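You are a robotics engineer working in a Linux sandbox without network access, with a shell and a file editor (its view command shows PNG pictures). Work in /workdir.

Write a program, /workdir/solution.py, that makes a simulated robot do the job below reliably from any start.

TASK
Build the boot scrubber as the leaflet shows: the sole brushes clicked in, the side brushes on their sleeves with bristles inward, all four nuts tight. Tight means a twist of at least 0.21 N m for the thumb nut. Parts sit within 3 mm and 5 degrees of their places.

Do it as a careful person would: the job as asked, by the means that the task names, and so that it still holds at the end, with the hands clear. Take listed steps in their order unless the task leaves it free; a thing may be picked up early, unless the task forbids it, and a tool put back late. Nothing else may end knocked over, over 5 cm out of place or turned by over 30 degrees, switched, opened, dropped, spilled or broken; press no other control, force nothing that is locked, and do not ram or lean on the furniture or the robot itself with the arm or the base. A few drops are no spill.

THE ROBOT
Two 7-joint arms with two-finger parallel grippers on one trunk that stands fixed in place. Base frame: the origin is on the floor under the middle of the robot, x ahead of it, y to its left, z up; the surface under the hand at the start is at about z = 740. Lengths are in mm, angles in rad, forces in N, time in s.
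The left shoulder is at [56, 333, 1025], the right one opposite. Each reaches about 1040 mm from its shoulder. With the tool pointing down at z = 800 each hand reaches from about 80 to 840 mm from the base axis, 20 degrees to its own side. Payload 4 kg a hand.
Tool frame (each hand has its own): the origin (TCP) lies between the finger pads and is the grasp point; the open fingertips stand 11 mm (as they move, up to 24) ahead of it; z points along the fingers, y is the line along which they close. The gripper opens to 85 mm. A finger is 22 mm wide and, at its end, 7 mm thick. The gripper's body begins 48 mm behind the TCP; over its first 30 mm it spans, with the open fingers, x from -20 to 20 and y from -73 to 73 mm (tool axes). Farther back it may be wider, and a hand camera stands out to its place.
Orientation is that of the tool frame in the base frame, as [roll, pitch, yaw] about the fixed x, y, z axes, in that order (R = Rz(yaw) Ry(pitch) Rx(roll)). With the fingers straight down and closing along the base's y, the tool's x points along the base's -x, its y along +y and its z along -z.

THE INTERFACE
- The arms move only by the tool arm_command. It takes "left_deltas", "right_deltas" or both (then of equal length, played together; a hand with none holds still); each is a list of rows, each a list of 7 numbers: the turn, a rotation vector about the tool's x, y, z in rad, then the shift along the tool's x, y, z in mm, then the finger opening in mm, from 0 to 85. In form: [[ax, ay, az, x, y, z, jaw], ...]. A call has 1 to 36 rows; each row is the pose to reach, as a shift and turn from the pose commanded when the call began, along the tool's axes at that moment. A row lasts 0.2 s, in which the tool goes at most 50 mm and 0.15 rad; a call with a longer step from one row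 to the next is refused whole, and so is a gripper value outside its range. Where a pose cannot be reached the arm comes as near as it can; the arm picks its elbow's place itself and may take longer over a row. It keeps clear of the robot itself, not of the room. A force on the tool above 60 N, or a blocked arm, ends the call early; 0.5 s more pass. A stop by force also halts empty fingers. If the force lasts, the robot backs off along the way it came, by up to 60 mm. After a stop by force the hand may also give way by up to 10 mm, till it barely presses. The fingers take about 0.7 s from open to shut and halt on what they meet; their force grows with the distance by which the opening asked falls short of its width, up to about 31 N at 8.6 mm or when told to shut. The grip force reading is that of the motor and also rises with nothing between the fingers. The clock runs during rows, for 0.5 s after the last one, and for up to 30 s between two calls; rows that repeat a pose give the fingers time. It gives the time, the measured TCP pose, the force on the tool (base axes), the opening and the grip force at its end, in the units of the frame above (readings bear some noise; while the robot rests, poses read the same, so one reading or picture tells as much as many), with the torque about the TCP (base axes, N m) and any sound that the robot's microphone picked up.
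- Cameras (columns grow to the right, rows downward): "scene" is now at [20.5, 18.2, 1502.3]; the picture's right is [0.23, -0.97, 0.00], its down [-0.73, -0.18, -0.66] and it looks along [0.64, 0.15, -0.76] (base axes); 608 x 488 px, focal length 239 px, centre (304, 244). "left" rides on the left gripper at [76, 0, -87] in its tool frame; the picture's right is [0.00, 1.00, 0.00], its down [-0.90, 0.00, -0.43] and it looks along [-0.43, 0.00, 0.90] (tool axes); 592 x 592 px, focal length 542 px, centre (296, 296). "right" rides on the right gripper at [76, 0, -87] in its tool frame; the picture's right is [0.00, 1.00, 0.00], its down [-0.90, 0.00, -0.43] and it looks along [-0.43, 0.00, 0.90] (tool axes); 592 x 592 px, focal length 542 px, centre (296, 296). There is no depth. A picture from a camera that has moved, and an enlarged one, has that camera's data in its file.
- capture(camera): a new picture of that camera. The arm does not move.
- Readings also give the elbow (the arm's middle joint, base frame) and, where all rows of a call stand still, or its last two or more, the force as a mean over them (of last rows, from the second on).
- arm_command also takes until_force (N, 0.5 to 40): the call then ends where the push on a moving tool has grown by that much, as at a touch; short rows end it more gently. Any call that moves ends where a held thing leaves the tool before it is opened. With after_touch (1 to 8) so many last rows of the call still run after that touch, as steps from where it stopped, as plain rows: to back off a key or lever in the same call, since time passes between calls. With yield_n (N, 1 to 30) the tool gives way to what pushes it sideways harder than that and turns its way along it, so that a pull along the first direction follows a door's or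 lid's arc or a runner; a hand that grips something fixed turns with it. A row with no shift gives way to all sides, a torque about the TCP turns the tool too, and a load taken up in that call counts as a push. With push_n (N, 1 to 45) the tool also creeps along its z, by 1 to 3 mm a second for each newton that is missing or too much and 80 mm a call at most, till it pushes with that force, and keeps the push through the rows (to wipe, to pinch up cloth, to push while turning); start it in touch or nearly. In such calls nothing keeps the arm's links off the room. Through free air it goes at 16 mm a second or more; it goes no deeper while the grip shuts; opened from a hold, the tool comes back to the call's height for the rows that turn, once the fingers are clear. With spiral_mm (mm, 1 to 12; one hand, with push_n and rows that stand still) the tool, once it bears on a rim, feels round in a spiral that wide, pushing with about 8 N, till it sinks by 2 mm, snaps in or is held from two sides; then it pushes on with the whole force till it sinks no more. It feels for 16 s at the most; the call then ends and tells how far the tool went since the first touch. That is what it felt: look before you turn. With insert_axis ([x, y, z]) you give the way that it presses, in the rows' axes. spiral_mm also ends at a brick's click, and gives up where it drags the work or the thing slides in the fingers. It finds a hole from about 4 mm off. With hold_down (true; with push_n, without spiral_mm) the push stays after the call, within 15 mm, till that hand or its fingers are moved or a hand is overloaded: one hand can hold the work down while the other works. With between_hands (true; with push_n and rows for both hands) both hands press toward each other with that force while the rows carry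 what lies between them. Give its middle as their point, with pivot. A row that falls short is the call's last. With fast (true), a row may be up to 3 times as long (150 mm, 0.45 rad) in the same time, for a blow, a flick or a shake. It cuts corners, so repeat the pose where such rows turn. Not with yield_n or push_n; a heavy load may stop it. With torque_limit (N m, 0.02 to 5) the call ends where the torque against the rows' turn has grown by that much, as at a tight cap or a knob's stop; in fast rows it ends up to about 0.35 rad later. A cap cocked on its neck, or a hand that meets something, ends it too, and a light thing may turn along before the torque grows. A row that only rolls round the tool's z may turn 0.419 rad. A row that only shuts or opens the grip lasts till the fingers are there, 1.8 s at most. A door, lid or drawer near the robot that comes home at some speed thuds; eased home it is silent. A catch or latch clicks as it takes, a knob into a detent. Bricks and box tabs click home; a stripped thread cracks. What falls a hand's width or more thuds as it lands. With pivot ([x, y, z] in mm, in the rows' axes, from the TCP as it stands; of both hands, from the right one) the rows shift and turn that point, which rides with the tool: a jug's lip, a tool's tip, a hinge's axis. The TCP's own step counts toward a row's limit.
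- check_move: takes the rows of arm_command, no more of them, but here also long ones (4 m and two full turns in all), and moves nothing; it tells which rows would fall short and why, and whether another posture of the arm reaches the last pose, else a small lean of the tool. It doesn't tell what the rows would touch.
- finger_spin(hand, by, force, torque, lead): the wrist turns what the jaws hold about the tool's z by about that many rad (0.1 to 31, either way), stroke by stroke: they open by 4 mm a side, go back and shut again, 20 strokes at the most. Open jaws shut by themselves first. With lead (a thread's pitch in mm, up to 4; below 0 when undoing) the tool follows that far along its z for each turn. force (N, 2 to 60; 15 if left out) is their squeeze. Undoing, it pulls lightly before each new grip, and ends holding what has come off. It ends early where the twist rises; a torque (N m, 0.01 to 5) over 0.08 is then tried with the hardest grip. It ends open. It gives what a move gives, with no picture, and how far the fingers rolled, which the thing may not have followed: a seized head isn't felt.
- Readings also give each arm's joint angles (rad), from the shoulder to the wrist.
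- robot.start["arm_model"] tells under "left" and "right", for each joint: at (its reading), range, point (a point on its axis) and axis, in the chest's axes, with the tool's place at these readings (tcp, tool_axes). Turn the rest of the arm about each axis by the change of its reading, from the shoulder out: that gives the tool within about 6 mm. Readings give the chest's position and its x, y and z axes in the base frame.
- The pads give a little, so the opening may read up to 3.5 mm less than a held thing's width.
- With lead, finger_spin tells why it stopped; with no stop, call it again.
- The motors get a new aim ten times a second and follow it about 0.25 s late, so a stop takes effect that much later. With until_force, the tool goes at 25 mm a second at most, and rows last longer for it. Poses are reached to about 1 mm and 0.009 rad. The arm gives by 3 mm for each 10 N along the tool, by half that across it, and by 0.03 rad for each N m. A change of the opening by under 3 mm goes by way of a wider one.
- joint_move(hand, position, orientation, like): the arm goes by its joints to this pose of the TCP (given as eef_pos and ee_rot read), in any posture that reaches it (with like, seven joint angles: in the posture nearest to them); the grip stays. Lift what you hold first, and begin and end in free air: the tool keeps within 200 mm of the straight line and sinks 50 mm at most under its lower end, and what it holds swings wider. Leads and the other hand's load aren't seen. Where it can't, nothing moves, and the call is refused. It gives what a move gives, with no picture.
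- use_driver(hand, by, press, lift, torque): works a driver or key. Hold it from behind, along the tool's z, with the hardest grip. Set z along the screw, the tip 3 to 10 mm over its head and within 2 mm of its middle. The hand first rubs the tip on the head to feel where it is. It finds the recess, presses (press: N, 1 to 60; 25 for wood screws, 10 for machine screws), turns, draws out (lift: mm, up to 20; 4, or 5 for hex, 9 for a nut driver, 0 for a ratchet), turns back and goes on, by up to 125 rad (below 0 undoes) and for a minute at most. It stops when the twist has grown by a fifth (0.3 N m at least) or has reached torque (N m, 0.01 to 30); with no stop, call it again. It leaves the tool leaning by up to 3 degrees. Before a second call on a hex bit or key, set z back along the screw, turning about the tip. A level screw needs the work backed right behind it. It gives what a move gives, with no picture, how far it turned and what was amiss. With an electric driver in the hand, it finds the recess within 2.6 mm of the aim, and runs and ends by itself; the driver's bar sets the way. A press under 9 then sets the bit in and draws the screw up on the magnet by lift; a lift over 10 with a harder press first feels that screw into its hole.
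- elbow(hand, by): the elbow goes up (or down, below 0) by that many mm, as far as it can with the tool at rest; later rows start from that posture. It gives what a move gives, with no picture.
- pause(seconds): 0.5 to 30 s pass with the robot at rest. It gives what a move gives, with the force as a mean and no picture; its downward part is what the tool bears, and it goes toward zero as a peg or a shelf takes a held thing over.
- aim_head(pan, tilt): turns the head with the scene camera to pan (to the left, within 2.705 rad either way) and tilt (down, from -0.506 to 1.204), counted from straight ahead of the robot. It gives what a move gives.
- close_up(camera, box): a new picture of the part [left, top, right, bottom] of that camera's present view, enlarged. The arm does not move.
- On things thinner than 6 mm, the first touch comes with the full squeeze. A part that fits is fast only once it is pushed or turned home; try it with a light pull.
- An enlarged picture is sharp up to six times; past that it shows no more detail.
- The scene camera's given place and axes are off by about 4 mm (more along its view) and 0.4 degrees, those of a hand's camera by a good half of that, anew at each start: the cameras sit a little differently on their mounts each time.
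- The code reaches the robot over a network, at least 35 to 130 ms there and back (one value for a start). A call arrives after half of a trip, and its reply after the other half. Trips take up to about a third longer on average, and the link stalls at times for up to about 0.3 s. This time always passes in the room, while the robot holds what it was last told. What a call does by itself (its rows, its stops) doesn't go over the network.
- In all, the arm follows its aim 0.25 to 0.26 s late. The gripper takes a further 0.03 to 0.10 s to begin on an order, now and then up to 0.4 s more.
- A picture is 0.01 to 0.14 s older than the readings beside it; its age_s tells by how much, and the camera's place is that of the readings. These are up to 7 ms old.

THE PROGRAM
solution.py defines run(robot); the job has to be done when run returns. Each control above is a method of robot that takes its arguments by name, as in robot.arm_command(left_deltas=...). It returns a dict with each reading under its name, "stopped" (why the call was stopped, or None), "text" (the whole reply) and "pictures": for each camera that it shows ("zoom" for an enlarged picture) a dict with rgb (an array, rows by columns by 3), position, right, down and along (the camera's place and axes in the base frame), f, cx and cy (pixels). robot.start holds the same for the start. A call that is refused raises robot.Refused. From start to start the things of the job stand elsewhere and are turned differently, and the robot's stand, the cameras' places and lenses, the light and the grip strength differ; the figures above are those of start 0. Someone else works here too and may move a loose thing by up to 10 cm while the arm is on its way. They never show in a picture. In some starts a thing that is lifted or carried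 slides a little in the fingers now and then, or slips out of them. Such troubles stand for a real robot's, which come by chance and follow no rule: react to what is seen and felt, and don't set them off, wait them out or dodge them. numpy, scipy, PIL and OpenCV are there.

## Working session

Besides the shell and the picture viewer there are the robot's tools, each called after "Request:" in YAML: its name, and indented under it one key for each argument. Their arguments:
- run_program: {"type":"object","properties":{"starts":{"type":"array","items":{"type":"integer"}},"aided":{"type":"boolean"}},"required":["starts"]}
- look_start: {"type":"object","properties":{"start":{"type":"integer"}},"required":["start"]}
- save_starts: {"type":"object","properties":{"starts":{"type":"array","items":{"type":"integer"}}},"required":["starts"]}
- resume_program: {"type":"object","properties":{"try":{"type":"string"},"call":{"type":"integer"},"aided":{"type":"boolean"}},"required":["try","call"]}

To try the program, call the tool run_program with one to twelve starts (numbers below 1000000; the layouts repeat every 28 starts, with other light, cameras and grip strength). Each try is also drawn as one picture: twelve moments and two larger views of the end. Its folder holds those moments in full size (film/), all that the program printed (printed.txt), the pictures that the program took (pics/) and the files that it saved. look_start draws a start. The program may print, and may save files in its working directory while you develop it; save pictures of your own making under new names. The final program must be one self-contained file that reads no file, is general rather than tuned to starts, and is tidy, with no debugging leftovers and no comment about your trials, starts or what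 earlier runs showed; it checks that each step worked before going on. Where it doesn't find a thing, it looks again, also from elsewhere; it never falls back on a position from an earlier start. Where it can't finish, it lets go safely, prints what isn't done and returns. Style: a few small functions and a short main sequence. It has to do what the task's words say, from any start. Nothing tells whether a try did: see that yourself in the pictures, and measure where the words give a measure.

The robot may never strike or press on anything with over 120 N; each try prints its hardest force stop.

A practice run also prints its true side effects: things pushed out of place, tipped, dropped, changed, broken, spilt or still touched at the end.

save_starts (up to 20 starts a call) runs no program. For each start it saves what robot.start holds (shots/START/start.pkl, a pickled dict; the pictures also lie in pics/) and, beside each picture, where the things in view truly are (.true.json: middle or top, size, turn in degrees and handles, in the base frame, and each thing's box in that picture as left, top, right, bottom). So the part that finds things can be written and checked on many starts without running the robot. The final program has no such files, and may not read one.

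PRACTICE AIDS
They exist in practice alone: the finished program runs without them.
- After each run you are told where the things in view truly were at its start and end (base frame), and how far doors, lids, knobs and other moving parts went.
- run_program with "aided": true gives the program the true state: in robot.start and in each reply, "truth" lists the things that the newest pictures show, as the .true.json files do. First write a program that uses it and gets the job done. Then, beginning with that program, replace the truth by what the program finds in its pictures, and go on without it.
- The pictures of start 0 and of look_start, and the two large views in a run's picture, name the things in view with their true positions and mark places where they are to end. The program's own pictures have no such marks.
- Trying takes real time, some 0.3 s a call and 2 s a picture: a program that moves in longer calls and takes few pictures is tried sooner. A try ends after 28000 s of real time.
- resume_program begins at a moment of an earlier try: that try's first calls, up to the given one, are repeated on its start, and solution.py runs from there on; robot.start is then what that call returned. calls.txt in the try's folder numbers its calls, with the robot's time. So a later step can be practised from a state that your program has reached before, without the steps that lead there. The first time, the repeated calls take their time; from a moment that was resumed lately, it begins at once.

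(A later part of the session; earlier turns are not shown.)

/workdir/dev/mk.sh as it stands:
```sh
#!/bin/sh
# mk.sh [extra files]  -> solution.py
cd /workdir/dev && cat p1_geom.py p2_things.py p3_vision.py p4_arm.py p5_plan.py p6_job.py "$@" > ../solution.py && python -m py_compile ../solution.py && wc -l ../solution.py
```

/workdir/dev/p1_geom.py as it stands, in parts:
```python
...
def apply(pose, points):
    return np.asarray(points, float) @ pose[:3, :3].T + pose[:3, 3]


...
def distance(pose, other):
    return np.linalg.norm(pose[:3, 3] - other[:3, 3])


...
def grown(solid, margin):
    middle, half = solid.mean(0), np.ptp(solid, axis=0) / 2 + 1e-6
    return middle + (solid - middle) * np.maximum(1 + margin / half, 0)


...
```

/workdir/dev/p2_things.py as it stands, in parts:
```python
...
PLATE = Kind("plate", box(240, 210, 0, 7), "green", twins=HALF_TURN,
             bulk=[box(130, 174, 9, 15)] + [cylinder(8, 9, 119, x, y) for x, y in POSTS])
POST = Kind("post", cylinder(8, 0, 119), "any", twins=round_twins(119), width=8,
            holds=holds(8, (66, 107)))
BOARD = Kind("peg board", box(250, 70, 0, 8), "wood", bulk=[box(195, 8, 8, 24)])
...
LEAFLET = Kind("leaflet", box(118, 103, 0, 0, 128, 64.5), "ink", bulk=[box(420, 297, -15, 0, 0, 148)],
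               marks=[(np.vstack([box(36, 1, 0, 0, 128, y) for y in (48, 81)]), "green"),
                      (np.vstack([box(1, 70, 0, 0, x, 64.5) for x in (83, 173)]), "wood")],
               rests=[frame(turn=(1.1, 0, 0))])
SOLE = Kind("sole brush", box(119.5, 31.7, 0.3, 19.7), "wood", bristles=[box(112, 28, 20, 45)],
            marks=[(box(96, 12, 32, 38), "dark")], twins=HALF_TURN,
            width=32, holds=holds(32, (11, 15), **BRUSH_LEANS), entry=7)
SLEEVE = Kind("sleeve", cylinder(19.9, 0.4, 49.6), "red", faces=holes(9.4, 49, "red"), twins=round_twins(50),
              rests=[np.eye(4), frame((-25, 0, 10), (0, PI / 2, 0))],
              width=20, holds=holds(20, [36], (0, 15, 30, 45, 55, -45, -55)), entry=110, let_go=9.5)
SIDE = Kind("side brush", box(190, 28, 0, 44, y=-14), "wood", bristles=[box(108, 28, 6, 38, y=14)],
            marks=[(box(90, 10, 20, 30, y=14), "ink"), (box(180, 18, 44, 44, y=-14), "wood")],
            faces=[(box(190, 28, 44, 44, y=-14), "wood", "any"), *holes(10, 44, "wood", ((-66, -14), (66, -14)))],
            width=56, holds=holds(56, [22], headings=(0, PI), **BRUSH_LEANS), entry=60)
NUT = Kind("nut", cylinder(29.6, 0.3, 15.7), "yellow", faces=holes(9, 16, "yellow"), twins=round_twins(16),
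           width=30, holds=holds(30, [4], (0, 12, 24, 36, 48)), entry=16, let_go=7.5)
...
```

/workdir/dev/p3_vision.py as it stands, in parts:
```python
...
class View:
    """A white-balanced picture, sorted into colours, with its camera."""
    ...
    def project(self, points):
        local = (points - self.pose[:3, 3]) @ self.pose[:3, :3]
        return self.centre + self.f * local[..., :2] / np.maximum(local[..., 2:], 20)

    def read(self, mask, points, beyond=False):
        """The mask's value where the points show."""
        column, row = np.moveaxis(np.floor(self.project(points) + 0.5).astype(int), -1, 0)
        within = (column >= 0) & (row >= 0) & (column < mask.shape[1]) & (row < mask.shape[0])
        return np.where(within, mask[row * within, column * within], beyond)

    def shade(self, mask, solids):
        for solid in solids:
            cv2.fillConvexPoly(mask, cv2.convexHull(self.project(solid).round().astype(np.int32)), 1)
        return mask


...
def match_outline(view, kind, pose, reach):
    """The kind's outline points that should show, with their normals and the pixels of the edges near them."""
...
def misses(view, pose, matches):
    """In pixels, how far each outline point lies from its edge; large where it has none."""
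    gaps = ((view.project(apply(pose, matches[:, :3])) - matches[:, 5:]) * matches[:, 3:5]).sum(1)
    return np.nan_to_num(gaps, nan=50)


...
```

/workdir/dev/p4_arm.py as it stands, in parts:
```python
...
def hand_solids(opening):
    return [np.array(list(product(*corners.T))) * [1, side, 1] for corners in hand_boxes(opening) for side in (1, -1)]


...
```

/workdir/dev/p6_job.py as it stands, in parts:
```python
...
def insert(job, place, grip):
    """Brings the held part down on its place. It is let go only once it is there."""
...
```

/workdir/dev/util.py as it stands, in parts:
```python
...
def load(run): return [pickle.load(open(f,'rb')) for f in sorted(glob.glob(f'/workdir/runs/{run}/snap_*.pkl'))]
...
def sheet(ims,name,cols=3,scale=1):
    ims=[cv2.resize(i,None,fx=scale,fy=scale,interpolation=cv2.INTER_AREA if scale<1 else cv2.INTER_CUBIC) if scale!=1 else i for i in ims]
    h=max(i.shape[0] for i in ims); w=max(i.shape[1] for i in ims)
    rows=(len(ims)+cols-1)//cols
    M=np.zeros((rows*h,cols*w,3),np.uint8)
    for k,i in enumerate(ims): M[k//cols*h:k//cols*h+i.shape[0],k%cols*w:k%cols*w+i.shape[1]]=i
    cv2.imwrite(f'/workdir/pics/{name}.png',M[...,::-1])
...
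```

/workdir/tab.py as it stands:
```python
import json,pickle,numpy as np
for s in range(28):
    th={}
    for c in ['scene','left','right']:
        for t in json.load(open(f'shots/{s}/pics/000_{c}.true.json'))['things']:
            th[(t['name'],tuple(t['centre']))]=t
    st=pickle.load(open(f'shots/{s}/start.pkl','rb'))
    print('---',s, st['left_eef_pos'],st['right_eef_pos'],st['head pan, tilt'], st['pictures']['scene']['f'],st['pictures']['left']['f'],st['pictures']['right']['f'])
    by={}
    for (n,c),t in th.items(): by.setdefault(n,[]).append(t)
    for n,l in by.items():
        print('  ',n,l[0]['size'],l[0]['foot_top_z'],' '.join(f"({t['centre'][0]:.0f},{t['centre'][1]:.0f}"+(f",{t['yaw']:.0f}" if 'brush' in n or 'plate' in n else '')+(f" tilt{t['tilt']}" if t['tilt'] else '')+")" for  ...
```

```bash
cd /workdir && cat dev/p6_job.py dev/log.py dev/tp.py dev/util.py
```

```text
# ---------------------------------------------------------------- handling

def sight(job, thing, view):
    """Finds the thing in a hand camera's picture; tells whether it is about where it was taken to be."""
    found = detect(view, thing.kind, (thing.middle[:2] - 130, thing.middle[:2] + 130), 3, rise=1.5)
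    others = [other for other in job.loose + [job.at(place) for place in job.filled] if other is not thing]
    found = [one for one in found if all(np.linalg.norm(one.middle - other.middle) > 20 for other in others)]
    if not found:
        raise Trouble(f"a {thing.kind.name} is not where it was")
    seen = min(found, key=lambda one: np.linalg.norm(one.middle - thing.middle))
    corners = apply(thing.pose, thing.kind.body)
    gap, thing.pose = min(((abs(apply(seen.pose @ twin, thing.kind.body) - corners).max(), seen.pose @ twin)
                           for twin in thing.kind.twins), key=lambda entry: entry[0])
    return gap < 16


def take(job, thing, grip):
    """Takes the thing up. False if it turned out to stand elsewhere, so that the plan must be made anew."""
    arm, kind = job.use(grip.arm), thing.kind

    def tool(back=0.0):
        return thing.pose @ grip.twin @ grip.hold.meeting @ frame((0, 0, -back))

    arm.jaw = grip.hold.opening
    arm.travel(backed(tool(), LOOK_HEIGHT), job.fence)
    views = [arm.look()]
    if not sight(job, thing, views[0]):
        return False
    arm.move(tool(50), 25)
    pose, support = refine(views + [arm.look()], thing, reach=3, rise=3)
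    if support < 0.5:
        raise Trouble(f"a {kind.name} is not where it was")
    thing.pose = pose
    arm.settle(tool(42))
    if arm.feel(tool(), 25, 8):
        raise Trouble(f"the fingers met something on their way to a {kind.name}")
    arm.settle(tool())
    arm.grip(0)
    if not arm.holds(kind):
        raise Trouble(f"the fingers missed a {kind.name}")
    job.loose.remove(thing)
    arm.held, arm.hold = Thing(kind, np.linalg.inv(grip.hold.closed)), grip.hold
    arm.rise()
    return True


def check_hold(arm, view):
    """Measures how the thing sits in the fingers."""
    def place(numbers, _):
        return arm.pose @ frame(numbers[:3], numbers[3:]) @ arm.held.pose

    for reach in (3, 12):
        numbers, support = fit_outline([view], arm.held.kind, place, [reach / 3, .2, reach / 3, .002, reach / 300, .002], reach)
        if support > 0.6:
            arm.held.pose = frame(numbers[:3], numbers[3:]) @ arm.held.pose
            return
    raise Trouble(f"a {arm.held.kind.name} has shifted too far in the fingers")


def let_go(arm):
    arm.grip(arm.held.kind.width + 13)
    arm.rise()


def set_down(job, spot, grip):
    arm = grip.arm

    def tool(height):
        return raised(spot.pose @ grip.twin @ np.linalg.inv(arm.held.pose), height)

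    arm.travel(tool(0), job.fence)
    arm.move(tool(30), 20)
    check_hold(arm, arm.look())
    arm.feel(tool(5), 25, 6) or arm.feel(tool(-4), 6, 3)
    let_go(arm)
    job.loose.append(spot)


def relay(job, thing, **wishes):
    """Moves a thing to a better spot; tells whether there was one."""
    plan = relay_plan(job, thing, **wishes)
    if plan and take(job, thing, plan[0]):
        set_down(job, *plan[1:])
    return bool(plan)


def insert(job, place, grip):
    """Brings the held part down on its place. It is let go only once it is there."""
    arm, kind = grip.arm, place.kind

    def tool(height):
        return job.at(place, height).pose @ grip.twin @ np.linalg.inv(arm.held.pose)

    def height():
        return (arm.pose @ arm.held.pose @ np.linalg.inv(grip.twin))[2, 3] - job.at(place).pose[2, 3]

    arm.travel(tool(0), job.fence)
    for _ in range(3):
        arm.move(tool(kind.entry + 14), 25)
        view = arm.look()
        check_hold(arm, view)
        arm.settle(tool(kind.entry + 4))
        arm.heard = ""
        met = arm.feel(tool(max(kind.entry - 10, kind.let_go - 3)), 6, 6)
        if met and height() > kind.entry - 3.5:
            arm.play([np.zeros(6)] * 3, push_n=8, spiral_mm=4)
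            met = height() > kind.entry - 3.5
        if not met and height() > kind.let_go + 8:
            met = arm.feel(raised(arm.pose, kind.let_go + 5 - height()), 25, 10)
        if not met and height() > kind.let_go - 2:
            arm.feel(raised(arm.pose, kind.let_go - 3 - height()), 6, 6)
        if height() < kind.let_go + 2.5 and (kind is not SOLE or "snap" in arm.heard):
            return let_go(arm)
    raise Trouble(f"a {kind.name} would not go into its place")


def confirm(job, place, arm):
    """Looks that a part sits in its place."""
    tool = arm.viewpoint(job.at(place).middle, heading_and_lean(arm.pose)[0], 250, job.obstacles())
    if tool is not None:
        arm.travel(tool, job.fence)
    view = arm.look()
    expected = job.at(place, place.kind.let_go * (place.kind is NUT and place not in job.tight))
    pose, support = refine([view], expected, reach=3, rise=1)
    if support < 0.45 or distance(pose, expected.pose) > 4:
        raise Trouble(f"a {place.kind.name} is not in its place")
    if place not in job.filled:
        job.filled.append(place)
    check_plate(job, [view])


def bring_plate_near(job):
    """One step toward having the plate within reach: clears the way, or pulls it by a post."""
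    post, shift, swept, in_way = pull_plan(job)
    if in_way:
        if not any(relay(job, thing, keep_free=[swept]) for thing in in_way):
            raise Trouble("the plate's way can't be cleared")
        return
    obstacles = job.obstacles(job.plate)
    grips = [best_grip(arm, post, hold, obstacles, True) for hold, arm in product(POST.holds, job.arms)]
    grips = [grip for grip in grips if grip and grip.arm.strain(shift @ post.pose @ grip.twin @ grip.hold.closed) < np.inf]
    if not grips:
        raise Trouble("no hand can pull the plate")
    grip = min(grips, key=lambda grip: grip.cost + grip.hold.cost)
    arm, tool = job.use(grip.arm), post.pose @ grip.twin @ grip.hold.closed
    arm.jaw = 40
    arm.travel(backed(tool, LOOK_HEIGHT), job.fence)
    check_plate(job, [arm.look()])
    if not arm.feel(tool, 25, 8):
        arm.grip(0)
    if not arm.holds(POST):
        raise Trouble("the fingers missed the post")
    arm.feel(shift @ arm.pose, 25, 35)
    arm.move(arm.pose)
    arm.grip(40)
    job.surveyed = False


def advance(job, kind):
    """One step toward fitting a part of this kind."""
    places = job.open_places(kind)
    things = [thing for thing in job.loose if thing.kind is kind]
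    if plate_strain(job, job.plate.pose) == np.inf:
        return bring_plate_near(job)
    if not things:
        return search(job, kind)
    plans = [(plan, thing, place) for thing, place in product(things, places) if (plan := direct_plan(job, thing, place))]
    if plans:
        (_, pick, put), thing, place = min(plans, key=lambda entry: entry[0][0])
        if take(job, thing, pick):
            insert(job, place, put)
            confirm(job, place, put.arm)
    elif not any(relay(job, thing, places=places) for thing in things):
        neighbours = [other for other in job.loose if 0 < np.linalg.norm(other.middle - things[0].middle) < 130]
        if not any(relay(job, other, keep_free=[grown(things[0].cloud, 40)]) for other in neighbours):
            raise Trouble(f"no hand can get at a {kind.name}")


def tighten(job, place):
    nut = job.at(place, NUT.let_go)
    grips = [grip for arm in job.arms if (grip := best_grip(arm, nut, NUT.holds[0], job.obstacles(), False))]
    if not grips:
        return bring_plate_near(job)
    grip = min(grips, key=lambda grip: grip.cost)
    arm = job.use(grip.arm)
    arm.jaw = grip.hold.opening
    confirm(job, place, arm)
    tool = job.at(place, NUT.let_go - 1).pose @ grip.twin @ grip.hold.closed
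    arm.travel(tool, job.fence)
    if arm.feel(tool, 25, 8):
        raise Trouble("the fingers met something on their way to a nut")
    arm.settle(tool)
    for _ in range(8):
        arm.call("finger_spin", hand=arm.side, by=31, lead=THREAD_PITCH, torque=NUT_TORQUE)
        if "stopped:" in arm.reply["text"]:
            break
    arm.jaw, twisted = arm.read("width"), "rose to the torque" in arm.reply["text"]
    arm.rise()
    if not twisted:
        raise Trouble("a nut would not tighten")
    job.tight.append(place)


def recover(job):
    """Frees the hands after a step went wrong."""
    job.surveyed = False
    for arm in job.arms:
        if arm.held:
            arm.rise()
            thing = Thing(arm.held.kind, arm.pose @ arm.held.pose)
            found = find_spot(job, thing, Grip(0, arm, arm.hold, np.eye(4)), job.obstacles(), ())
            if found:
                set_down(job, *found)
        elif arm.jaw == 0:
            arm.grip(min(arm.read("width") + 13, 85))


def persist(job, finished, step, *arguments):
    """Repeats a step till its aim is reached, looking at the whole table anew after any trouble."""
    troubles = 0
    for _ in range(40):
        try:
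            if finished():
                return
            if not job.surveyed:
                recover(job)
                survey(job)
            step(job, *arguments)
        except Trouble as trouble:
            print("trouble:", trouble)
            troubles, job.surveyed = troubles + 1, False
            if troubles > 6:
                raise
    raise Trouble("the job is not getting on")


def run(robot):
    job = Job(robot)
    try:
        for arm in job.arms:
            persist(job, lambda: arm.calibrated, calibrate_hand, arm)
        job.surveyed = False
        for kind in (SOLE, SLEEVE, SIDE, NUT):
            persist(job, lambda: not job.open_places(kind), advance, kind)
        for place in PLACES[-4:]:
            persist(job, lambda: place in job.tight, tighten, place)
        print("The boot scrubber is built.")
    except Trouble:
        print("Not done:", [place.kind.name for place in job.open_places()], 4 - len(job.tight), "nuts not tight")
    for arm in job.arms:
        arm.park(job.fence)


# ---- DEV HOOKS
import pickle, time, builtins, traceback, os
np.set_printoptions(precision=2, suppress=True, linewidth=200)
LOG = open('log.txt', 'w'); ST = dict(n=0, clock=0, depth=0, truth={})
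def log(*a):
    LOG.write(f"{ST['clock']:7.1f} " + ' ' * ST['depth'] + ' '.join(str(x) for x in a) + '\n'); LOG.flush()
def pz(p):
    if p[2, 2] < -0.3:
        h, l = heading_and_lean(p); return f"{p[:3,3].round(1)} h{np.degrees(h):.1f} l{np.degrees(l).round(1)}"
    return f"{p[:3,3].round(2)} y{np.degrees(np.arctan2(-p[0,1],p[1,1])):.2f} t{np.degrees(np.arccos(min(1,p[2,2]))):.0f}"
def show(a):
    if isinstance(a, Thing): return f"<{a.kind.name} {pz(a.pose)}>"
    if isinstance(a, Grip): return f"<{a.arm.side} c{a.cost:.1f} hold {pz(a.hold.meeting)}>"
    if isinstance(a, Arm): return a.side
    if isinstance(a, Kind): return a.name
    return ''
def traced(name):
    f = globals()[name]
    def g(*a, **k):
        log('>', name, *[s for s in map(show, a) if s]); ST['depth'] += 1; t = time.process_time()
        try: r = f(*a, **k)
        except Trouble as e: log('!! TROUBLE', e); raise
        finally: ST['depth'] -= 1
        if name == 'survey':
            for t in [a[0].plate] + a[0].fixtures + a[0].loose: log('   ', show(t))
        if name in ('check_plate', 'calibrate_hand'): log('    plate', pz(a[0].plate.pose))
        if name == 'check_hold': log('    held dev', (a[0].held.pose @ a[0].hold.closed)[:3, 3], np.degrees(cv2.Rodrigues((a[0].held.pose @ a[0].hold.closed)[:3, :3])[0].ravel()))
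        return r
    globals()[name] = g
for _n in 'survey search calibrate_hand measure_plate check_plate sight take check_hold set_down relay insert confirm bring_plate_near tighten recover'.split():
    if _n in globals(): traced(_n)
_vi = View.__init__
def _view(self, picture, pose):
    _vi(self, picture, pose); ST['n'] += 1; self.id = ST['n']
    cv2.imwrite(f'v{self.id:03d}.png', picture['rgb'][..., ::-1])
    pickle.dump(dict(pose=pose, f=picture['f'], cx=picture['cx'], cy=picture['cy'], tool=ST.get('tool'), width=ST.get('width'), truth=ST.get('lasttruth')), open(f'v{self.id:03d}.pkl', 'wb'))
View.__init__ = _view
_fo = fit_outline; FITS = []
def fit_outline(views, kind, place, spread, reach):
    n, sup = _fo(views, kind, place, spread, reach)
    FITS.append(dict(ids=[v.id for v in views], kind=kind.name, poses=[place(n, v) for v in views], cams=[v.pose for v in views], sup=sup, det=ST.get('det')))
    if not ST.get('det'): log('  fit', kind.name, [v.id for v in views], f'sup {sup:.2f}', np.array(n).round(3).tolist())
    return n, sup
_de = detect
def detect(view, kind, *a, **k):
    ST['det'] = 1; i = len(FITS); r = _de(view, kind, *a, **k); ST['det'] = 0
    log('  detect', kind.name, view.id, len(r), sorted([round(float(f['sup']), 2) for f in FITS[i:]])[::-1]); return r
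class Spy:
    def __init__(s, r): s.r = r; s.start = r.start; s.Refused = r.Refused; s.k = 0
    def __getattr__(s, name):
        def f(**k):
            r = getattr(s.r, name)(**k); s.k += 1
            if r.get('clock') is not None: ST['clock'] = r['clock']; ST['last'] = r
            side = k.get('hand') or next((x[:-7] for x in k if x.endswith('_deltas')), None)
            if name == 'capture':
                ST['lasttruth'] = r.get('truth'); c = k['camera']; l = ST.get('last')
                if c != 'scene': ST['tool'] = frame(l[c + '_eef_pos'], Rotation.from_euler('xyz', l[c + '_ee_rot']).as_rotvec()); ST['width'] = l[c + '_width']
            extra = [l[:170] for l in r['text'].split('\n') if l.startswith(('stop', 'heard', 'the ', 'fingers', 'strokes')) or 'short' in l]
            if side:
                p = frame(r[side + '_eef_pos'], Rotation.from_euler('xyz', r[side + '_ee_rot']).as_rotvec())
                log(f'. #{s.k}', side[0], name[:5], len(k.get(side + '_deltas', [])), {a: b for a, b in k.items() if a in ('until_force', 'push_n', 'torque_limit')} or '', pz(p), 'F', r[side + '_contact_force'], 'w', r[side + '_width'], 'q', np.round(r[side + '_joint angles'], 1).tolist(), *extra)
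            elif extra and name == 'pause': log('. pause', *extra)
            return r
        return f
_run = run
def run(robot):
    try: _run(Spy(robot))
    except Exception: log(traceback.format_exc()); print(traceback.format_exc()[-600:])
    finally: pickle.dump(FITS, open('fits.pkl', 'wb')); log('cpu', time.process_time())
"""offline planning test on the 28 true layouts"""
import json,pickle,time,sys
exec(''.join(open(f'/workdir/dev/{f}.py').read() for f in('p1_geom','p2_things','p3_vision','p4_arm','p5_plan','p6_job')))
np.set_printoptions(precision=0,suppress=True)
KN={'scrubber plate':PLATE,'leaflet':LEAFLET,'sole brush':SOLE,'spacer sleeve':SLEEVE,'side brush':SIDE,'thumb nut':NUT}
class R: Refused=KeyError
def make(s):
    r=R(); r.start=pickle.load(open(f'/workdir/shots/{s}/start.pkl','rb')); job=Job(r); th={}
    for c in ['scene','left','right']:
        for t in json.load(open(f'/workdir/shots/{s}/pics/000_{c}.true.json'))['things']: th[(t['name'],tuple(t['centre']))]=t
    for t in th.values():
        k=KN[t['name']]; p=flat(*t['centre'][:2],t['foot_top_z'][0],np.radians(t['yaw'])*(not k.round or t['tilt']>0))
        if t['tilt']: p=p@k.rests[1]
        if k is LEAFLET: job.fixtures.append(Thing(k,p@flat(0,-96,0)@k.rests[0]))
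        elif k is PLATE: job.plate=Thing(k,p)
        else: job.loose.append(Thing(k,p))
    P=job.obstacles(*job.fixtures)[:,:2]; job.extent=np.array([P.min(0),P.max(0)])
    return job
out=[]
def lean(g): h,l=heading_and_lean(g.hold.meeting); return '' if abs(l).max()<.01 else str(np.degrees(l))
def take(job,thing,g): job.loose.remove(thing); out.append(g.arm.side[0].upper()+lean(g)); return True
def set_down(job,spot,g): job.loose.append(spot); out[-1]+=f'->{spot.kind.name[:4]}{spot.pose[:2,3]}'
def insert(job,place,g): out[-1]+=':'+place.kind.name[:2]
def confirm(job,place,arm): job.filled.append(place)
def bring_plate_near(job):
    post,shift,swept,in_way=pull_plan(job)
    if in_way:
        if not any(relay(job,t,keep_free=[swept]) for t in in_way): raise Trouble('way')
        return
    job.plate.pose=shift@job.plate.pose; out.append(f'PULL{shift[:2,3]}')
if __name__=='__main__':
  for s in map(int,sys.argv[1:]) if sys.argv[1:] else range(28):
    job=make(s); out.clear(); t=time.time()
    try:
        for kind in (SOLE,SLEEVE,SIDE,NUT):
            for _ in range(20):
                if job.open_places(kind) and any(t.kind is kind for t in job.loose): advance(job,kind)
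    except Trouble as e: out.append(f'TROUBLE {e}')
    print(s,f'{time.time()-t:.0f}s',*out,flush=True)
import pickle,glob,numpy as np,cv2,json
def load(run): return [pickle.load(open(f,'rb')) for f in sorted(glob.glob(f'/workdir/runs/{run}/snap_*.pkl'))]
def proj(p,X):
    d=np.array(X,float)-p['position']; z=d@p['along']
    return np.stack([p['cx']+p['f']*(d@p['right'])/z,p['cy']+p['f']*(d@p['down'])/z],-1)
def ray(p,uv):
    uv=np.array(uv,float)
    return p['along']+((uv[...,0:1]-p['cx'])*p['right']+(uv[...,1:2]-p['cy'])*p['down'])/p['f']
def onz(p,uv,z):
    d=ray(p,uv); return p['position']+d*((z-p['position'][2])/d[...,2:3])
def sheet(ims,name,cols=3,scale=1):
    ims=[cv2.resize(i,None,fx=scale,fy=scale,interpolation=cv2.INTER_AREA if scale<1 else cv2.INTER_CUBIC) if scale!=1 else i for i in ims]
    h=max(i.shape[0] for i in ims); w=max(i.shape[1] for i in ims)
    rows=(len(ims)+cols-1)//cols
    M=np.zeros((rows*h,cols*w,3),np.uint8)
    for k,i in enumerate(ims): M[k//cols*h:k//cols*h+i.shape[0],k%cols*w:k%cols*w+i.shape[1]]=i
    cv2.imwrite(f'/workdir/pics/{name}.png',M[...,::-1])
from scipy.spatial.transform import Rotation as Rot
def tool(s,h): return np.array(s['read'][h+'_eef_pos']),Rot.from_euler('xyz',s['read'][h+'_ee_rot']).as_matrix()
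def rect(p,o,a,b,ra,rb,k=2,grid=10,lab=20):
    A,B=np.meshgrid(np.arange(ra[0],ra[1],1/k),np.arange(rb[0],rb[1],1/k))
    uv=proj(p,np.array(o)+A[...,None]*np.array(a)+B[...,None]*np.array(b)).astype(np.float32)-0.5
    im=cv2.remap(p['rgb'],uv[...,0],uv[...,1],cv2.INTER_CUBIC)
    if grid:
        ov=im.copy()
        for x in range(int(np.ceil(ra[0]/grid))*grid,ra[1],grid):
            c=int((x-ra[0])*k); ov[:,c]=(0,255,255) if x%lab==0 else (0,120,255)
            if x%lab==0: cv2.putText(im,str(x),(c,10),0,0.35,(255,255,0)); cv2.putText(ov,str(x),(c,10),0,0.35,(255,255,0))
        for y in range(int(np.ceil(rb[0]/grid))*grid,rb[1],grid):
            c=int((y-rb[0])*k); ov[c]=(0,255,255) if y%lab==0 else (0,120,255)
            if y%lab==0: cv2.putText(im,str(y),(0,c),0,0.35,(255,255,0)); cv2.putText(ov,str(y),(0,c),0,0.35,(255,255,0))
        im=cv2.addWeighted(im,0.7,ov,0.3,0)
    return im
```

```bash
cd /workdir && dev/mk.sh log.py && python tab.py 2>/dev/null | head -40
```

```text
1154 ../solution.py
--- 0 [428.0, 335.2, 1061.6] [374.4, -36.5, 1049.0] [0.234, 0.857] 239.3 541.6 541.6
   scrubber plate [240.0, 210.0, 119.0] [740.0, 859.0] (500,72,-88)
   side brush [190.0, 56.0, 44.0] [740.0, 784.0] (562,-142,-176) (447,-302,0)
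   spacer sleeve [20.0, 19.0, 50.0] [740.0, 790.0] (348,174) (665,168) (326,400) (606,222)
   sole brush [120.0, 32.0, 45.0] [740.0, 785.0] (378,351,94) (484,403,-174) (479,537,4)
   thumb nut [30.0, 29.0, 16.0] [740.0, 756.0] (336,4) (684,71) (630,-364) (651,15)
--- 1 [426.7, 171.4, 1080.5] [485.5, -244.4, 1057.7] [-0.183, 0.929] 249.7 541.6 541.6
   scrubber plate [240.0, 210.0, 119.0] [740.0, 859.0] (585,-103,-92)
   side brush [190.0, 56.0, 44.0] [740.0, 784.0] (539,-274,-1) (605,-540,16)
   spacer sleeve [20.0, 19.0, 50.0] [740.0, 790.0] (436,287) (426,-38) (790,-38) (870,179)
   sole brush [120.0, 32.0, 45.0] [740.0, 785.0] (738,89,-93) (609,99,-43) (454,215,156)
   thumb nut [30.0, 29.0, 16.0] [740.0, 756.0] (750,-271) (667,-401) (615,-390) (758,-336)
--- 2 [532.1, 110.1, 992.5] [449.3, -306.2, 1054.7] [-0.08, 0.963] 247.3 541.6 541.6
   scrubber plate [240.0, 210.0, 119.0] [740.0, 859.0] (436,-158,95)
   side brush [190.0, 56.0, 44.0] [740.0, 784.0] (674,-198,-82) (792,-395,112)
   spacer sleeve [20.0, 19.0, 50.0] [740.0, 790.0] (469,23) (408,136) (567,176) (706,125)
   sole brush [120.0, 32.0, 45.0] [740.0, 785.0] (338,192,105) (478,123,93) (638,23,86)
   thumb nut [30.0, 29.0, 16.0] [740.0, 756.0] (593,-212) (416,-398) (411,-455) (524,-345)
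   leaflet [420.0, 193.0, 265.0] [740.0, 1005.0] (848,-41)
--- 3 [510.3, 187.5, 1038.5] [512.9, -180.2, 1030.9] [-0.098, 0.92] 279.5 541.6 541.6
   scrubber plate [240.0, 210.0, 119.0] [740.0, 859.0] (613,-58,107)
   side brush [190.0, 56.0, 44.0] [740.0, 784.0] (444,-276,21) (585,-467,-45)
   spacer sleeve [20.0, 19.0, 50.0] [740.0, 790.0] (410,9) (459,388) (729,136) (631,120)
   sole brush [120.0, 32.0, 45.0] [740.0, 785.0] (473,168,-157) (819,196,-96) (573,207,-96)
   thumb nut [30.0, 29.0, 16.0] [740.0, 756.0] (653,-283) (823,-368) (626,-347) (400,-414)
   leaflet [420.0, 193.0, 265.0] [740.0, 1005.0] (907,-109)
--- 4 [461.0, 287.8, 1016.0] [530.3, -118.6, 1025.9] [-0.016, 0.857] 285.9 541.6 541.6
   scrubber plate [240.0, 210.0, 119.0] [740.0, 859.0] (688,15,-116)
   side brush [190.0, 56.0, 44.0] [740.0, 784.0] (562,-215,-19) (578,-434,-165)
   spacer sleeve [20.0, 19.0, 50.0] [740.0, 790.0] (619,453) (708,265) (753,218) (547,459)
   sole brush [120.0, 32.0, 45.0] [740.0, 785.0] (617,233,174) (908,209,-171) (491,-19,101)
   thumb nut [30.0, 29.0, 16.0] [740.0, 756.0] (868,-288) (787,-262) (753,-511) (729,-371)
--- 5 [450.5, 393.1, 1038.4] [455.3, -62.4, 1026.0] [0.141, 0.874] 252.7 541.6 541.6
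   scrubber plate [240.0, 210.0, 119.0] [740.0, 859.0] (582,107,-7)
   side brush [190.0, 56.0, 44.0] [740.0, 784.0] (786,-133,-84) (579,-249,-158)
   spacer sleeve [20.0, 19.0, 50.0] [740.0, 790.0] (445,550) (750,291) (601,535) (664,267)
   sole brush [120.0, 32.0, 45.0] [740.0, 785.0] (575,332,-60) (783,378,-2) (683,556,114)
   thumb nut [30.0, 29.0, 16.0] [740.0, 756.0] (629,-375) (580,-53) (554,-384) (608,-152)
--- 6 [488.7, 392.7, 1036.0] [536.8, -83.8, 1012.2] [0.216, 0.927] 278.7 541.6 541.6
   scrubber plate [240.0, 210.0, 119.0] [740.0, 859.0] (609,89,-9)
```

Request:
run_program:
  starts: [0]
  aided: true

```text
start 0: the program ran to its end; ended at 363 s after 212 calls; force stops 0; side effects: none; picture: runs/009_start0/film.png
truly, at the start (base frame, mm): scrubber plate middle [500.0, 72.0, 799.0], turned -88.0 degrees; side brush middle [562.0, -142.0, 762.0], turned -176.0 degrees; side brush middle [447.0, -302.0, 762.0], turned 0.0 degrees; spacer sleeve middle [348.0, 174.0, 765.0], turned 147.0 degrees; spacer sleeve middle [665.0, 168.0, 765.0], turned 142.0 degrees; spacer sleeve middle [326.0, 400.0, 765.0], turned 125.0 degrees; spacer sleeve middle [606.0, 222.0, 765.0], turned 77.0 degrees; sole brush middle [378.0, 351.0, 762.0], turned 94.0 degrees; sole brush middle [484.0, 403.0, 762.0], turned -174.0 degrees; sole brush middle [479.0, 537.0, 762.0], turned 4.0 degrees; thumb nut middle [336.0, 4.0, 748.0], turned 37.0 degrees; thumb nut middle [684.0, 71.0, 748.0], turned -142.0 degrees; thumb nut middle [630.0, -364.0, 748.0], turned 35.0 degrees; thumb nut middle [651.0, 15.0, 748.0], turned -16.0 degrees
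truly, at the end (base frame, mm): scrubber plate middle [500.0, 72.0, 799.0], turned -88.0 degrees; side brush middle [562.0, -142.0, 762.0], turned -176.0 degrees; side brush middle [447.0, -302.0, 762.0], turned 0.0 degrees; spacer sleeve middle [348.0, 174.0, 765.0], turned 147.0 degrees; spacer sleeve middle [665.0, 168.0, 765.0], turned 142.0 degrees; spacer sleeve middle [326.0, 400.0, 765.0], turned 125.0 degrees; spacer sleeve middle [606.0, 222.0, 765.0], turned 77.0 degrees; sole brush middle [378.0, 351.0, 762.0], turned 94.0 degrees; sole brush middle [484.0, 403.0, 762.0], turned -174.0 degrees; sole brush middle [434.0, 70.0, 773.0], turned -89.0 degrees; thumb nut middle [336.0, 4.0, 748.0], turned 37.0 degrees; thumb nut middle [684.0, 71.0, 748.0], turned -142.0 degrees; thumb nut middle [630.0, -364.0, 748.0], turned 35.0 degrees; thumb nut middle [651.0, 15.0, 748.0], turned -16.0 degrees
trouble: a sole brush has shifted too far in the fingers
trouble: a sole brush slipped from the fingers
trouble: a sole brush is not where it was
trouble: a sole brush is not where it was
trouble: a sole brush is not where it was
trouble: a sole brush is not where it was
trouble: a sole brush is not where it was
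Not done: ['sole brush', 'sole brush', 'sole brush', 'sleeve', 'sleeve', 'sleeve', 'sleeve', 'side brush', 'side brush', 'nut', 'nut', 'nut', 'nut'] 4 nuts not tight
```

```bash
cd /workdir && cut -c1-200 runs/009_start0/log.txt | grep -v '\. #' | head -150
```

```text
    0.0 > recover
    0.0 > survey
   25.1    detect plate 2 1 [0.95, 0.22]
   25.1    detect leaflet 2 1 [0.87]
   25.1    detect peg board 2 1 [0.71, 0.52, 0.29, 0.18]
   25.1    detect side brush 2 2 [0.99, 0.99, 0.6, 0.45, 0.42, 0.3]
   25.1    detect sole brush 2 3 [1.0, 1.0, 0.96, 0.65]
   25.1    detect sleeve 2 4 [1.0, 1.0, 1.0, 1.0, 0.57, 0.48, 0.45, 0.43]
   25.1    detect nut 2 4 [1.0, 0.97, 0.97, 0.88]
   25.1     <plate [500.07  79.67 740.  ] y91.66 t0>
   25.1     <leaflet [746.02 129.48 740.01] y-89.51 t63>
   25.1     <peg board [484.58 468.39 740.  ] y0.29 t0>
   25.1     <side brush [ 446.1  -293.81  739.99] y0.45 t0>
   25.1     <side brush [ 559.76 -133.86  740.  ] y-175.47 t0>
   25.1     <sole brush [475.98 545.54 740.  ] y4.36 t0>
   25.1     <sole brush [375.11 358.7  740.  ] y94.11 t0>
   25.1     <sole brush [481.14 410.86 740.  ] y6.62 t0>
   25.1     <sleeve [662.12 176.18 740.  ] y2.24 t0>
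   25.1     <sleeve [322.74 406.92 740.  ] y-5.36 t0>
   25.1     <sleeve [603.08 230.29 740.  ] y-5.66 t0>
   25.1     <sleeve [345.42 180.57 740.  ] y3.04 t0>
   25.1     <nut [334.39  11.51 740.  ] y-3.15 t0>
   25.1     <nut [649.43  22.82 740.  ] y-8.20 t0>
   25.1     <nut [682.21  79.88 740.  ] y-10.04 t0>
   25.1     <nut [ 629.11 -355.91  740.  ] y-10.46 t0>
   25.1 > calibrate_hand left
   62.3    fit plate [3, 4, 5, 6, 7, 8] sup 0.94 [-8.001, 0.354, -0.001, 0.753, 1.538, 0.343, -0.005, 0.003, -0.002]
   62.3     plate [499.94  71.66 740.  ] y91.58 t0
   62.3 > calibrate_hand right
   93.3    fit plate [9, 10, 11, 12, 13, 14] sup 0.94 [0.364, -0.07, -0.005, -1.046, 1.616, 1.2, 0.001, -0.001, -0.0]
   93.3     plate [500.    72.02 740.  ] y91.31 t0
   93.3 > recover
   93.3 > survey
  105.8    detect plate 16 1 [0.95, 0.22]
  105.8  > measure_plate
  117.1   > check_plate
  117.1      fit plate [17, 18] sup 0.94 [-0.19, -7.677, -0.002, -0.002]
  117.1       plate [499.88  71.88 740.  ] y91.56 t0
  117.1    fit plate [16] sup 0.96 [0.0, -0.0, 0.0, -1.824, -0.447, 2.315, -0.001, -0.006, 0.0]
  117.1    detect leaflet 16 1 [0.79]
  117.1    detect peg board 16 1 [0.69, 0.51, 0.29, 0.25]
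  117.1    detect side brush 16 2 [0.99, 0.99, 0.51, 0.48, 0.38, 0.3]
  117.1    detect sole brush 16 3 [1.0, 1.0, 0.96]
  117.1    detect sleeve 16 4 [1.0, 1.0, 1.0, 1.0, 0.55, 0.48, 0.43, 0.42]
  117.1    detect nut 16 4 [0.98, 0.98, 0.95, 0.92, 0.38]
  117.1     <plate [499.88  71.88 740.  ] y91.56 t0>
  117.1     <leaflet [746.86 120.95 740.01] y-89.26 t63>
  117.1     <peg board [485.34 460.34 740.  ] y0.09 t0>
  117.1     <side brush [ 446.4 -302.8  740. ] y0.26 t0>
  117.1     <side brush [ 560.58 -142.09  740.  ] y-175.66 t0>
  117.1     <sole brush [375.55 351.57 740.  ] y94.06 t0>
  117.1     <sole brush [476.69 537.44 740.  ] y-175.87 t0>
  117.1     <sole brush [481.61 403.19 740.  ] y-173.58 t0>
  117.1     <sleeve [323.22 399.85 740.  ] y2.75 t0>
  117.1     <sleeve [663.17 168.45 740.  ] y1.98 t0>
  117.1     <sleeve [345.69 173.78 740.  ] y3.43 t0>
  117.1     <sleeve [603.88 222.72 740.  ] y5.27 t0>
  117.1     <nut [683.46  71.74 740.  ] y11.55 t0>
  117.1     <nut [334.43   4.5  740.  ] y3.61 t0>
  117.1     <nut [650.55  14.69 740.  ] y7.51 t0>
  117.1     <nut [ 630.67 -366.03  740.  ] y-12.46 t0>
  117.1 > take <sole brush [476.69 537.44 740.  ] y-175.87 t0> <left c0.5 hold [ 0.   0.  38.5] h-0.0 l[0. 0.]>
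  133.2  > sight <sole brush [476.69 537.44 740.  ] y-175.87 t0>
  133.2     detect sole brush 19 1 [0.98]
  136.7    fit sole brush [19, 20] sup 0.67 [-0.034, 0.001, -0.115, 0.001]
  155.0 > insert <sole brush [ 0. 66.  9.] y-0.00 t0> <left c0.8 hold [ 0.   0.  38.5] h-0.0 l[0. 0.]>
  162.0  > check_hold left
  162.0     fit sole brush [21] sup 0.25 [0.244, 0.02, 0.562, -0.0, 0.001, -0.0]
  162.0     fit sole brush [21] sup 0.34 [-0.566, 0.012, 2.68, 0.0, 0.035, -0.0]
  162.0   !! TROUBLE a sole brush has shifted too far in the fingers
  162.0  !! TROUBLE a sole brush has shifted too far in the fingers
  162.0 > recover
  164.6  !! TROUBLE a sole brush slipped from the fingers
  164.6 > recover
  165.6 > survey
  176.0    detect plate 23 1 [0.97]
  176.0  > measure_plate
  188.4   > check_plate
  188.4      fit plate [24, 25] sup 0.95 [-0.471, -0.315, -0.002, -0.002]
  188.4       plate [499.61  71.71 740.  ] y91.55 t0
  188.4    fit plate [23] sup 0.97 [0.0, -0.0, 0.0, -0.1, -0.534, 0.954, -0.0, -0.0, -0.001]
  188.4    detect leaflet 23 1 [0.83]
  188.4    detect peg board 23 1 [0.73, 0.52, 0.27, 0.26]
  188.4    detect side brush 23 2 [0.99, 0.99, 0.59, 0.44, 0.39, 0.24]
  188.4    detect sole brush 23 3 [1.0, 0.96, 0.81, 0.77]
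  188.4    detect sleeve 23 4 [1.0, 1.0, 1.0, 1.0, 0.57, 0.48, 0.47, 0.42]
  188.4    detect nut 23 4 [1.0, 0.98, 0.97, 0.95, 0.37]
  188.4     <plate [499.61  71.71 740.  ] y91.55 t0>
  188.4     <leaflet [747.15 120.26 740.01] y-89.23 t63>
  188.4     <peg board [485.29 460.74 740.  ] y0.06 t0>
  188.4     <side brush [ 445.79 -303.37  740.01] y0.22 t0>
  188.4     <side brush [ 560.27 -142.6   740.01] y-175.72 t0>
  188.4     <sole brush [375.45 351.56 740.  ] y-86.02 t0>
  188.4     <sole brush [481.81 403.28 740.  ] y-173.76 t0>
  188.4     <sole brush [434.97  70.25 740.  ] y91.66 t0>
  188.4     <sleeve [323.19 400.11 740.  ] y1.92 t0>
  188.4     <sleeve [345.42 173.79 740.  ] y2.18 t0>
  188.4     <sleeve [604.01 222.57 740.  ] y-3.95 t0>
  188.4     <sleeve [663.13 168.28 740.  ] y5.15 t0>
  188.4     <nut [333.92   4.39 740.  ] y-5.04 t0>
  188.4     <nut [650.34  14.21 740.  ] y8.21 t0>
  188.4     <nut [683.23  71.34 740.  ] y9.03 t0>
  188.4     <nut [ 630.09 -367.    740.  ] y-12.03 t0>
  188.4 > take <sole brush [481.81 403.28 740.  ] y-173.76 t0> <left c0.9 hold [ 0.   0.  38.5] h-0.0 l[0. 0.]>
  203.3  > sight <sole brush [481.81 403.28 740.  ] y-173.76 t0>
  203.3     detect sole brush 26 1 [0.85, 0.54, 0.52]
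  203.3   !! TROUBLE a sole brush is not where it was
  203.3  !! TROUBLE a sole brush is not where it was
  203.3 > recover
  203.3 > survey
  211.2    detect plate 28 1 [0.96]
  211.2  > measure_plate
  222.8   > check_plate
  222.8      fit plate [29, 30] sup 0.95 [0.341, -0.074, -0.002, -0.0]
  222.8       plate [500.05  71.79 740.  ] y91.61 t0
  222.8    fit plate [28] sup 0.96 [0.0, -0.0, 0.0, -0.066, -0.35, -0.045, -0.001, -0.0, -0.0]
  222.8    detect leaflet 28 1 [0.83]
  222.8    detect peg board 28 1 [0.71, 0.53, 0.28, 0.28]
  222.8    detect side brush 28 2 [0.99, 0.99, 0.6, 0.46, 0.35, 0.34]
  222.8    detect sole brush 28 3 [1.0, 0.96, 0.69, 0.5]
  222.8    detect sleeve 28 4 [1.0, 1.0, 1.0, 1.0, 0.55, 0.47, 0.47, 0.42]
  222.8    detect nut 28 4 [0.98, 0.98, 0.97, 0.95]
  222.8     <plate [500.05  71.79 740.  ] y91.61 t0>
  222.8     <leaflet [747.02 120.12 740.01] y-88.90 t63>
  222.8     <peg board [486.1 460.9 740. ] y0.07 t0>
  222.8     <side brush [ 446.14 -303.37  740.01] y0.22 t0>
  222.8     <side brush [ 560.66 -142.6   740.01] y-175.73 t0>
  222.8     <sole brush [375.91 351.77 740.  ] y-86.11 t0>
  222.8     <sole brush [482.27 403.57 740.  ] y-173.76 t0>
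  222.8     <sole brush [435.34  70.06 740.  ] y-88.55 t0>
  222.8     <sleeve [323.55 400.12 740.  ] y2.43 t0>
  222.8     <sleeve [345.74 173.8  740.  ] y-3.46 t0>
  222.8     <sleeve [604.56 222.65 740.  ] y-5.69 t0>
  222.8     <sleeve [663.8  168.36 740.  ] y4.42 t0>
  222.8     <nut [650.81  14.38 740.  ] y-7.75 t0>
  222.8     <nut [334.24   4.24 740.  ] y7.77 t0>
  222.8     <nut [683.84  71.18 740.  ] y9.09 t0>
  222.8     <nut [ 630.6  -367.08  740.  ] y8.74 t0>
  222.8 > take <sole brush [482.27 403.57 740.  ] y-173.76 t0> <left c0.9 hold [ 0.   0.  38.5] h-0.0 l[0. 0.]>
  237.4  > sight <sole brush [482.27 403.57 740.  ] y-173.76 t0>
  237.4     detect sole brush 31 2 [0.93, 0.63]
  240.2    fit sole brush [31, 32] sup 0.29 [-0.024, -0.066, 1.094, -0.0]
  240.2  !! TROUBLE a sole brush is not where it was
  240.2 > recover
  240.2 > survey
  251.1    detect plate 34 1 [0.96]
  251.1  > measure_plate
  262.7   > check_plate
  262.7      fit plate [35, 36] sup 0.94 [-0.148, -0.037, -0.001, 0.0]
  262.7       plate [499.91  71.66 740.  ] y91.62 t0
```

```bash
cd /workdir && sed -n '/> take/,/> survey/p' runs/009_start0/log.txt | cut -c1-220 | head -50
cat > dev/ov.py <<'EOF'
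"""ov.py run id... : overlay the logged fits on the views"""
import sys,pickle
exec(''.join(open(f'/workdir/dev/{f}.py').read() for f in('p1_geom','p2_things','p3_vision','p4_arm')))
sys.path.insert(0,'/workdir/dev'); from util import sheet
np.set_printoptions(precision=2,suppress=True,linewidth=200)
KINDS={k.name:k for k in (PLATE,POST,BOARD,LEAFLET,SOLE,SLEEVE,SIDE,NUT)}
def getview(run,i,hand=True):
    d=pickle.load(open(f'/workdir/runs/{run}/v{i:03d}.pkl','rb')); d['rgb']=cv2.imread(f'/workdir/runs/{run}/v{i:03d}.png')[...,::-1].copy()
    v=View(d,d['pose']); v.raw=d['rgb']; v.d=d; v.id=i
    if hand and d['rgb'].shape[0]==592: v.shade(v.hidden,[apply(d['tool'],grown(s,0.7)) for s in hand_solids(d['width'])[:6]])
    return v
def draw(v,things,k=1.0,im=None):
    if im is None: im=cv2.resize(v.raw,None,fx=k,fy=k,interpolation=cv2.INTER_CUBIC)
    for kind,pose in things:
        m=match_outline(v,kind,pose,0.3)
        if not len(m): continue
        px=v.project(apply(pose,m[:,:3])); g=misses(v,pose,m); tol=1+0.4*v.f/distance(pose,v.pose)
        for p,gg in zip(px,g): cv2.circle(im,tuple(((p+.5)*k-.5).round().astype(int)),1,(0,255,255) if abs(gg)<tol else (255,0,255) if abs(gg)<50 else (0,0,255),-1)
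    return im
if __name__=='__main__':
    run=sys.argv[1]; F=pickle.load(open(f'/workdir/runs/{run}/fits.pkl','rb')); ims=[]
    for a in sys.argv[2:]:
        i=int(a); v=getview(run,i); th=[]
        for f in F:
            if i in f['ids'] and (not f['det'] or f['sup']>.5): th.append((KINDS[f['kind']],f['poses'][f['ids'].index(i)]))
        im=draw(v,th); cv2.putText(im,a,(4,16),0,.6,(255,0,0),2); ims.append(im)
    sheet(ims,'ov',min(3,len(ims)))
EOF
python dev/ov.py 009_start0 19 20 21 26 27 32
```

```text
  117.1 > take <sole brush [476.69 537.44 740.  ] y-175.87 t0> <left c0.5 hold [ 0.   0.  38.5] h-0.0 l[0. 0.]>
  132.1  . #74 l arm_c 12  [476.  537.3 916.5] h-175.8 l[ 0. -0.] F [-0.2, 0.1, 0.7] w 45.1 q [-0.6, 0.5, -0.2, 1.6, 0.1, 1.0, 0.3]
  133.2  > sight <sole brush [476.69 537.44 740.  ] y-175.87 t0>
  133.2     detect sole brush 19 1 [0.98]
  135.6  . #77 l arm_c 4  [479.5 537.3 827.6] h-175.8 l[ 0. -0.] F [0.1, 0.6, -0.2] w 45.1 q [-0.6, 0.6, -0.2, 1.7, 0.2, 0.8, 0.2]
  136.7    fit sole brush [19, 20] sup 0.67 [-0.034, 0.001, -0.115, 0.001]
  137.7  . #80 l arm_c 1  [478.3 537.2 820.3] h-176.3 l[0. 0.] F [-0.7, -0.2, 0.2] w 45.1 q [-0.6, 0.7, -0.2, 1.7, 0.2, 0.8, 0.3]
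  139.6  . #82 l arm_c 1  [479.2 537.1 820.5] h-175.8 l[-0. -0.] F [0.2, 0.6, 0.4] w 45.1 q [-0.6, 0.7, -0.2, 1.7, 0.2, 0.8, 0.2]
  143.1  . #84 l arm_c 9 {'until_force': 8} [477.3 536.8 777.7] h-176.3 l[ 0. -0.] F [0.7, 0.5, -0.5] w 45.1 q [-0.6, 0.7, -0.2, 1.8, 0.2, 0.6, 0.2]
  143.9  . #85 l arm_c 1  [479.3 537.3 777.9] h-175.8 l[ 0. -0.] F [-0.2, -0.2, 0.4] w 45.1 q [-0.6, 0.7, -0.2, 1.8, 0.2, 0.6, 0.2]
  145.7  . #87 l arm_c 1  [479.4 537.  779. ] h-175.8 l[ 0. -0.] F [-0.5, -0.4, 0.0] w 45.1 q [-0.6, 0.7, -0.2, 1.8, 0.2, 0.7, 0.2]
  147.6  . #89 l arm_c 1  [479.1 537.1 777.7] h-176.3 l[ 0. -0.] F [0.3, 0.5, -0.1] w 45.1 q [-0.6, 0.7, -0.2, 1.8, 0.2, 0.6, 0.2]
  149.5  . #91 l arm_c 1  [478.2 536.  778.9] h-175.8 l[ 0. -0.] F [-0.1, 1.1, 0.1] w 45.1 q [-0.6, 0.7, -0.2, 1.8, 0.2, 0.6, 0.2]
  151.8  . #93 l arm_c 1  [478.3 536.2 779. ] h-175.8 l[ 0. -0.] F [-0.7, -0.7, 0.3] w 32.1 q [-0.6, 0.7, -0.2, 1.8, 0.2, 0.6, 0.2]
  153.9  . #94 l arm_c 7  [478.5 537.2 912.8] h-175.8 l[ 0. -0.] F [-0.1, 1.1, -1.0] w 32.1 q [-0.6, 0.5, -0.2, 1.6, 0.1, 1.0, 0.3]
  155.0 > insert <sole brush [ 0. 66.  9.] y-0.00 t0> <left c0.8 hold [ 0.   0.  38.5] h-0.0 l[0. 0.]>
  158.3  . #96 l arm_c 13  [433.7  68.8 910.9] h91.6 l[-0.2  0. ] F [-0.3, 0.4, -0.4] w 32.1 q [0.2, 0.6, -0.7, 1.7, 0.4, 1.0, 0.6]
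  161.0  . #98 l arm_c 5  [433.3  69.8 809.8] h91.6 l[0.1 0.1] F [0.0, -0.6, -0.6] w 32.1 q [0.2, 0.7, -0.6, 1.8, 0.5, 0.8, 0.5]
  162.0  > check_hold left
  162.0     fit sole brush [21] sup 0.25 [0.244, 0.02, 0.562, -0.0, 0.001, -0.0]
  162.0     fit sole brush [21] sup 0.34 [-0.566, 0.012, 2.68, 0.0, 0.035, -0.0]
  162.0   !! TROUBLE a sole brush has shifted too far in the fingers
  162.0  !! TROUBLE a sole brush has shifted too far in the fingers
  162.0 > recover
  164.6  . #101 l arm_c 6  [433.7  70.2 912.3] h91.6 l[0.1 0.1] F [0.0, 0.6, 0.1] w 0.0 q [0.2, 0.6, -0.7, 1.7, 0.4, 1.0, 0.6] stopped in row 6 (left hand): the held thing left the tool; the commanded pose is now the mea
  164.6  !! TROUBLE a sole brush slipped from the fingers
  164.6 > recover
  165.6  . #102 l arm_c 1  [433.7  70.2 912.2] h91.6 l[0.1 0.1] F [-0.2, -0.1, -0.5] w 12.7 q [0.2, 0.6, -0.7, 1.7, 0.4, 1.0, 0.6]
  165.6 > survey
  188.4 > take <sole brush [481.81 403.28 740.  ] y-173.76 t0> <left c0.9 hold [ 0.   0.  38.5] h-0.0 l[0. 0.]>
  202.2  . #119 l arm_c 9  [482.2 404.5 913.3] h-173.7 l[-0.1  0. ] F [0.1, -0.2, -0.3] w 44.7 q [-0.3, 0.4, -0.2, 1.8, 0.1, 0.9, -0.0]
  203.3  > sight <sole brush [481.81 403.28 740.  ] y-173.76 t0>
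  203.3     detect sole brush 26 1 [0.85, 0.54, 0.52]
  203.3   !! TROUBLE a sole brush is not where it was
  203.3  !! TROUBLE a sole brush is not where it was
  203.3 > recover
  203.3 > survey
  222.8 > take <sole brush [482.27 403.57 740.  ] y-173.76 t0> <left c0.9 hold [ 0.   0.  38.5] h-0.0 l[0. 0.]>
  236.3  . #138 l arm_c 9  [479.7 403.7 916. ] h-173.5 l[-0.1  0.2] F [-0.7, -0.5, 0.4] w 44.7 q [-0.3, 0.4, -0.1, 1.8, 0.0, 0.9, 0.0]
  237.4  > sight <sole brush [482.27 403.57 740.  ] y-173.76 t0>
  237.4     detect sole brush 31 2 [0.93, 0.63]
  239.1  . #141 l arm_c 4  [484.6 401.8 828.2] h-174.0 l[-0.1 -0.1] F [0.3, -0.8, -0.5] w 44.7 q [-0.2, 0.6, -0.1, 1.9, 0.1, 0.7, -0.0]
  240.2    fit sole brush [31, 32] sup 0.29 [-0.024, -0.066, 1.094, -0.0]
  240.2  !! TROUBLE a sole brush is not where it was
  240.2 > recover
  240.2 > survey
  262.7 > take <sole brush [481.86 403.18 740.  ] y-173.79 t0> <left c0.9 hold [ 0.   0.  38.5] h-0.0 l[0. 0.]>
  277.0  . #162 l arm_c 9  [480.7 399.2 914.1] h-173.9 l[-0.1 -0. ] F [0.1, 0.2, -0.2] w 44.7 q [-0.2, 0.4, -0.1, 1.8, 0.0, 0.9, 0.0]
  278.1  > sight <sole brush [481.86 403.18 740.  ] y-173.79 t0>
  278.1     detect sole brush 37 2 [0.91, 0.74, 0.51]
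```

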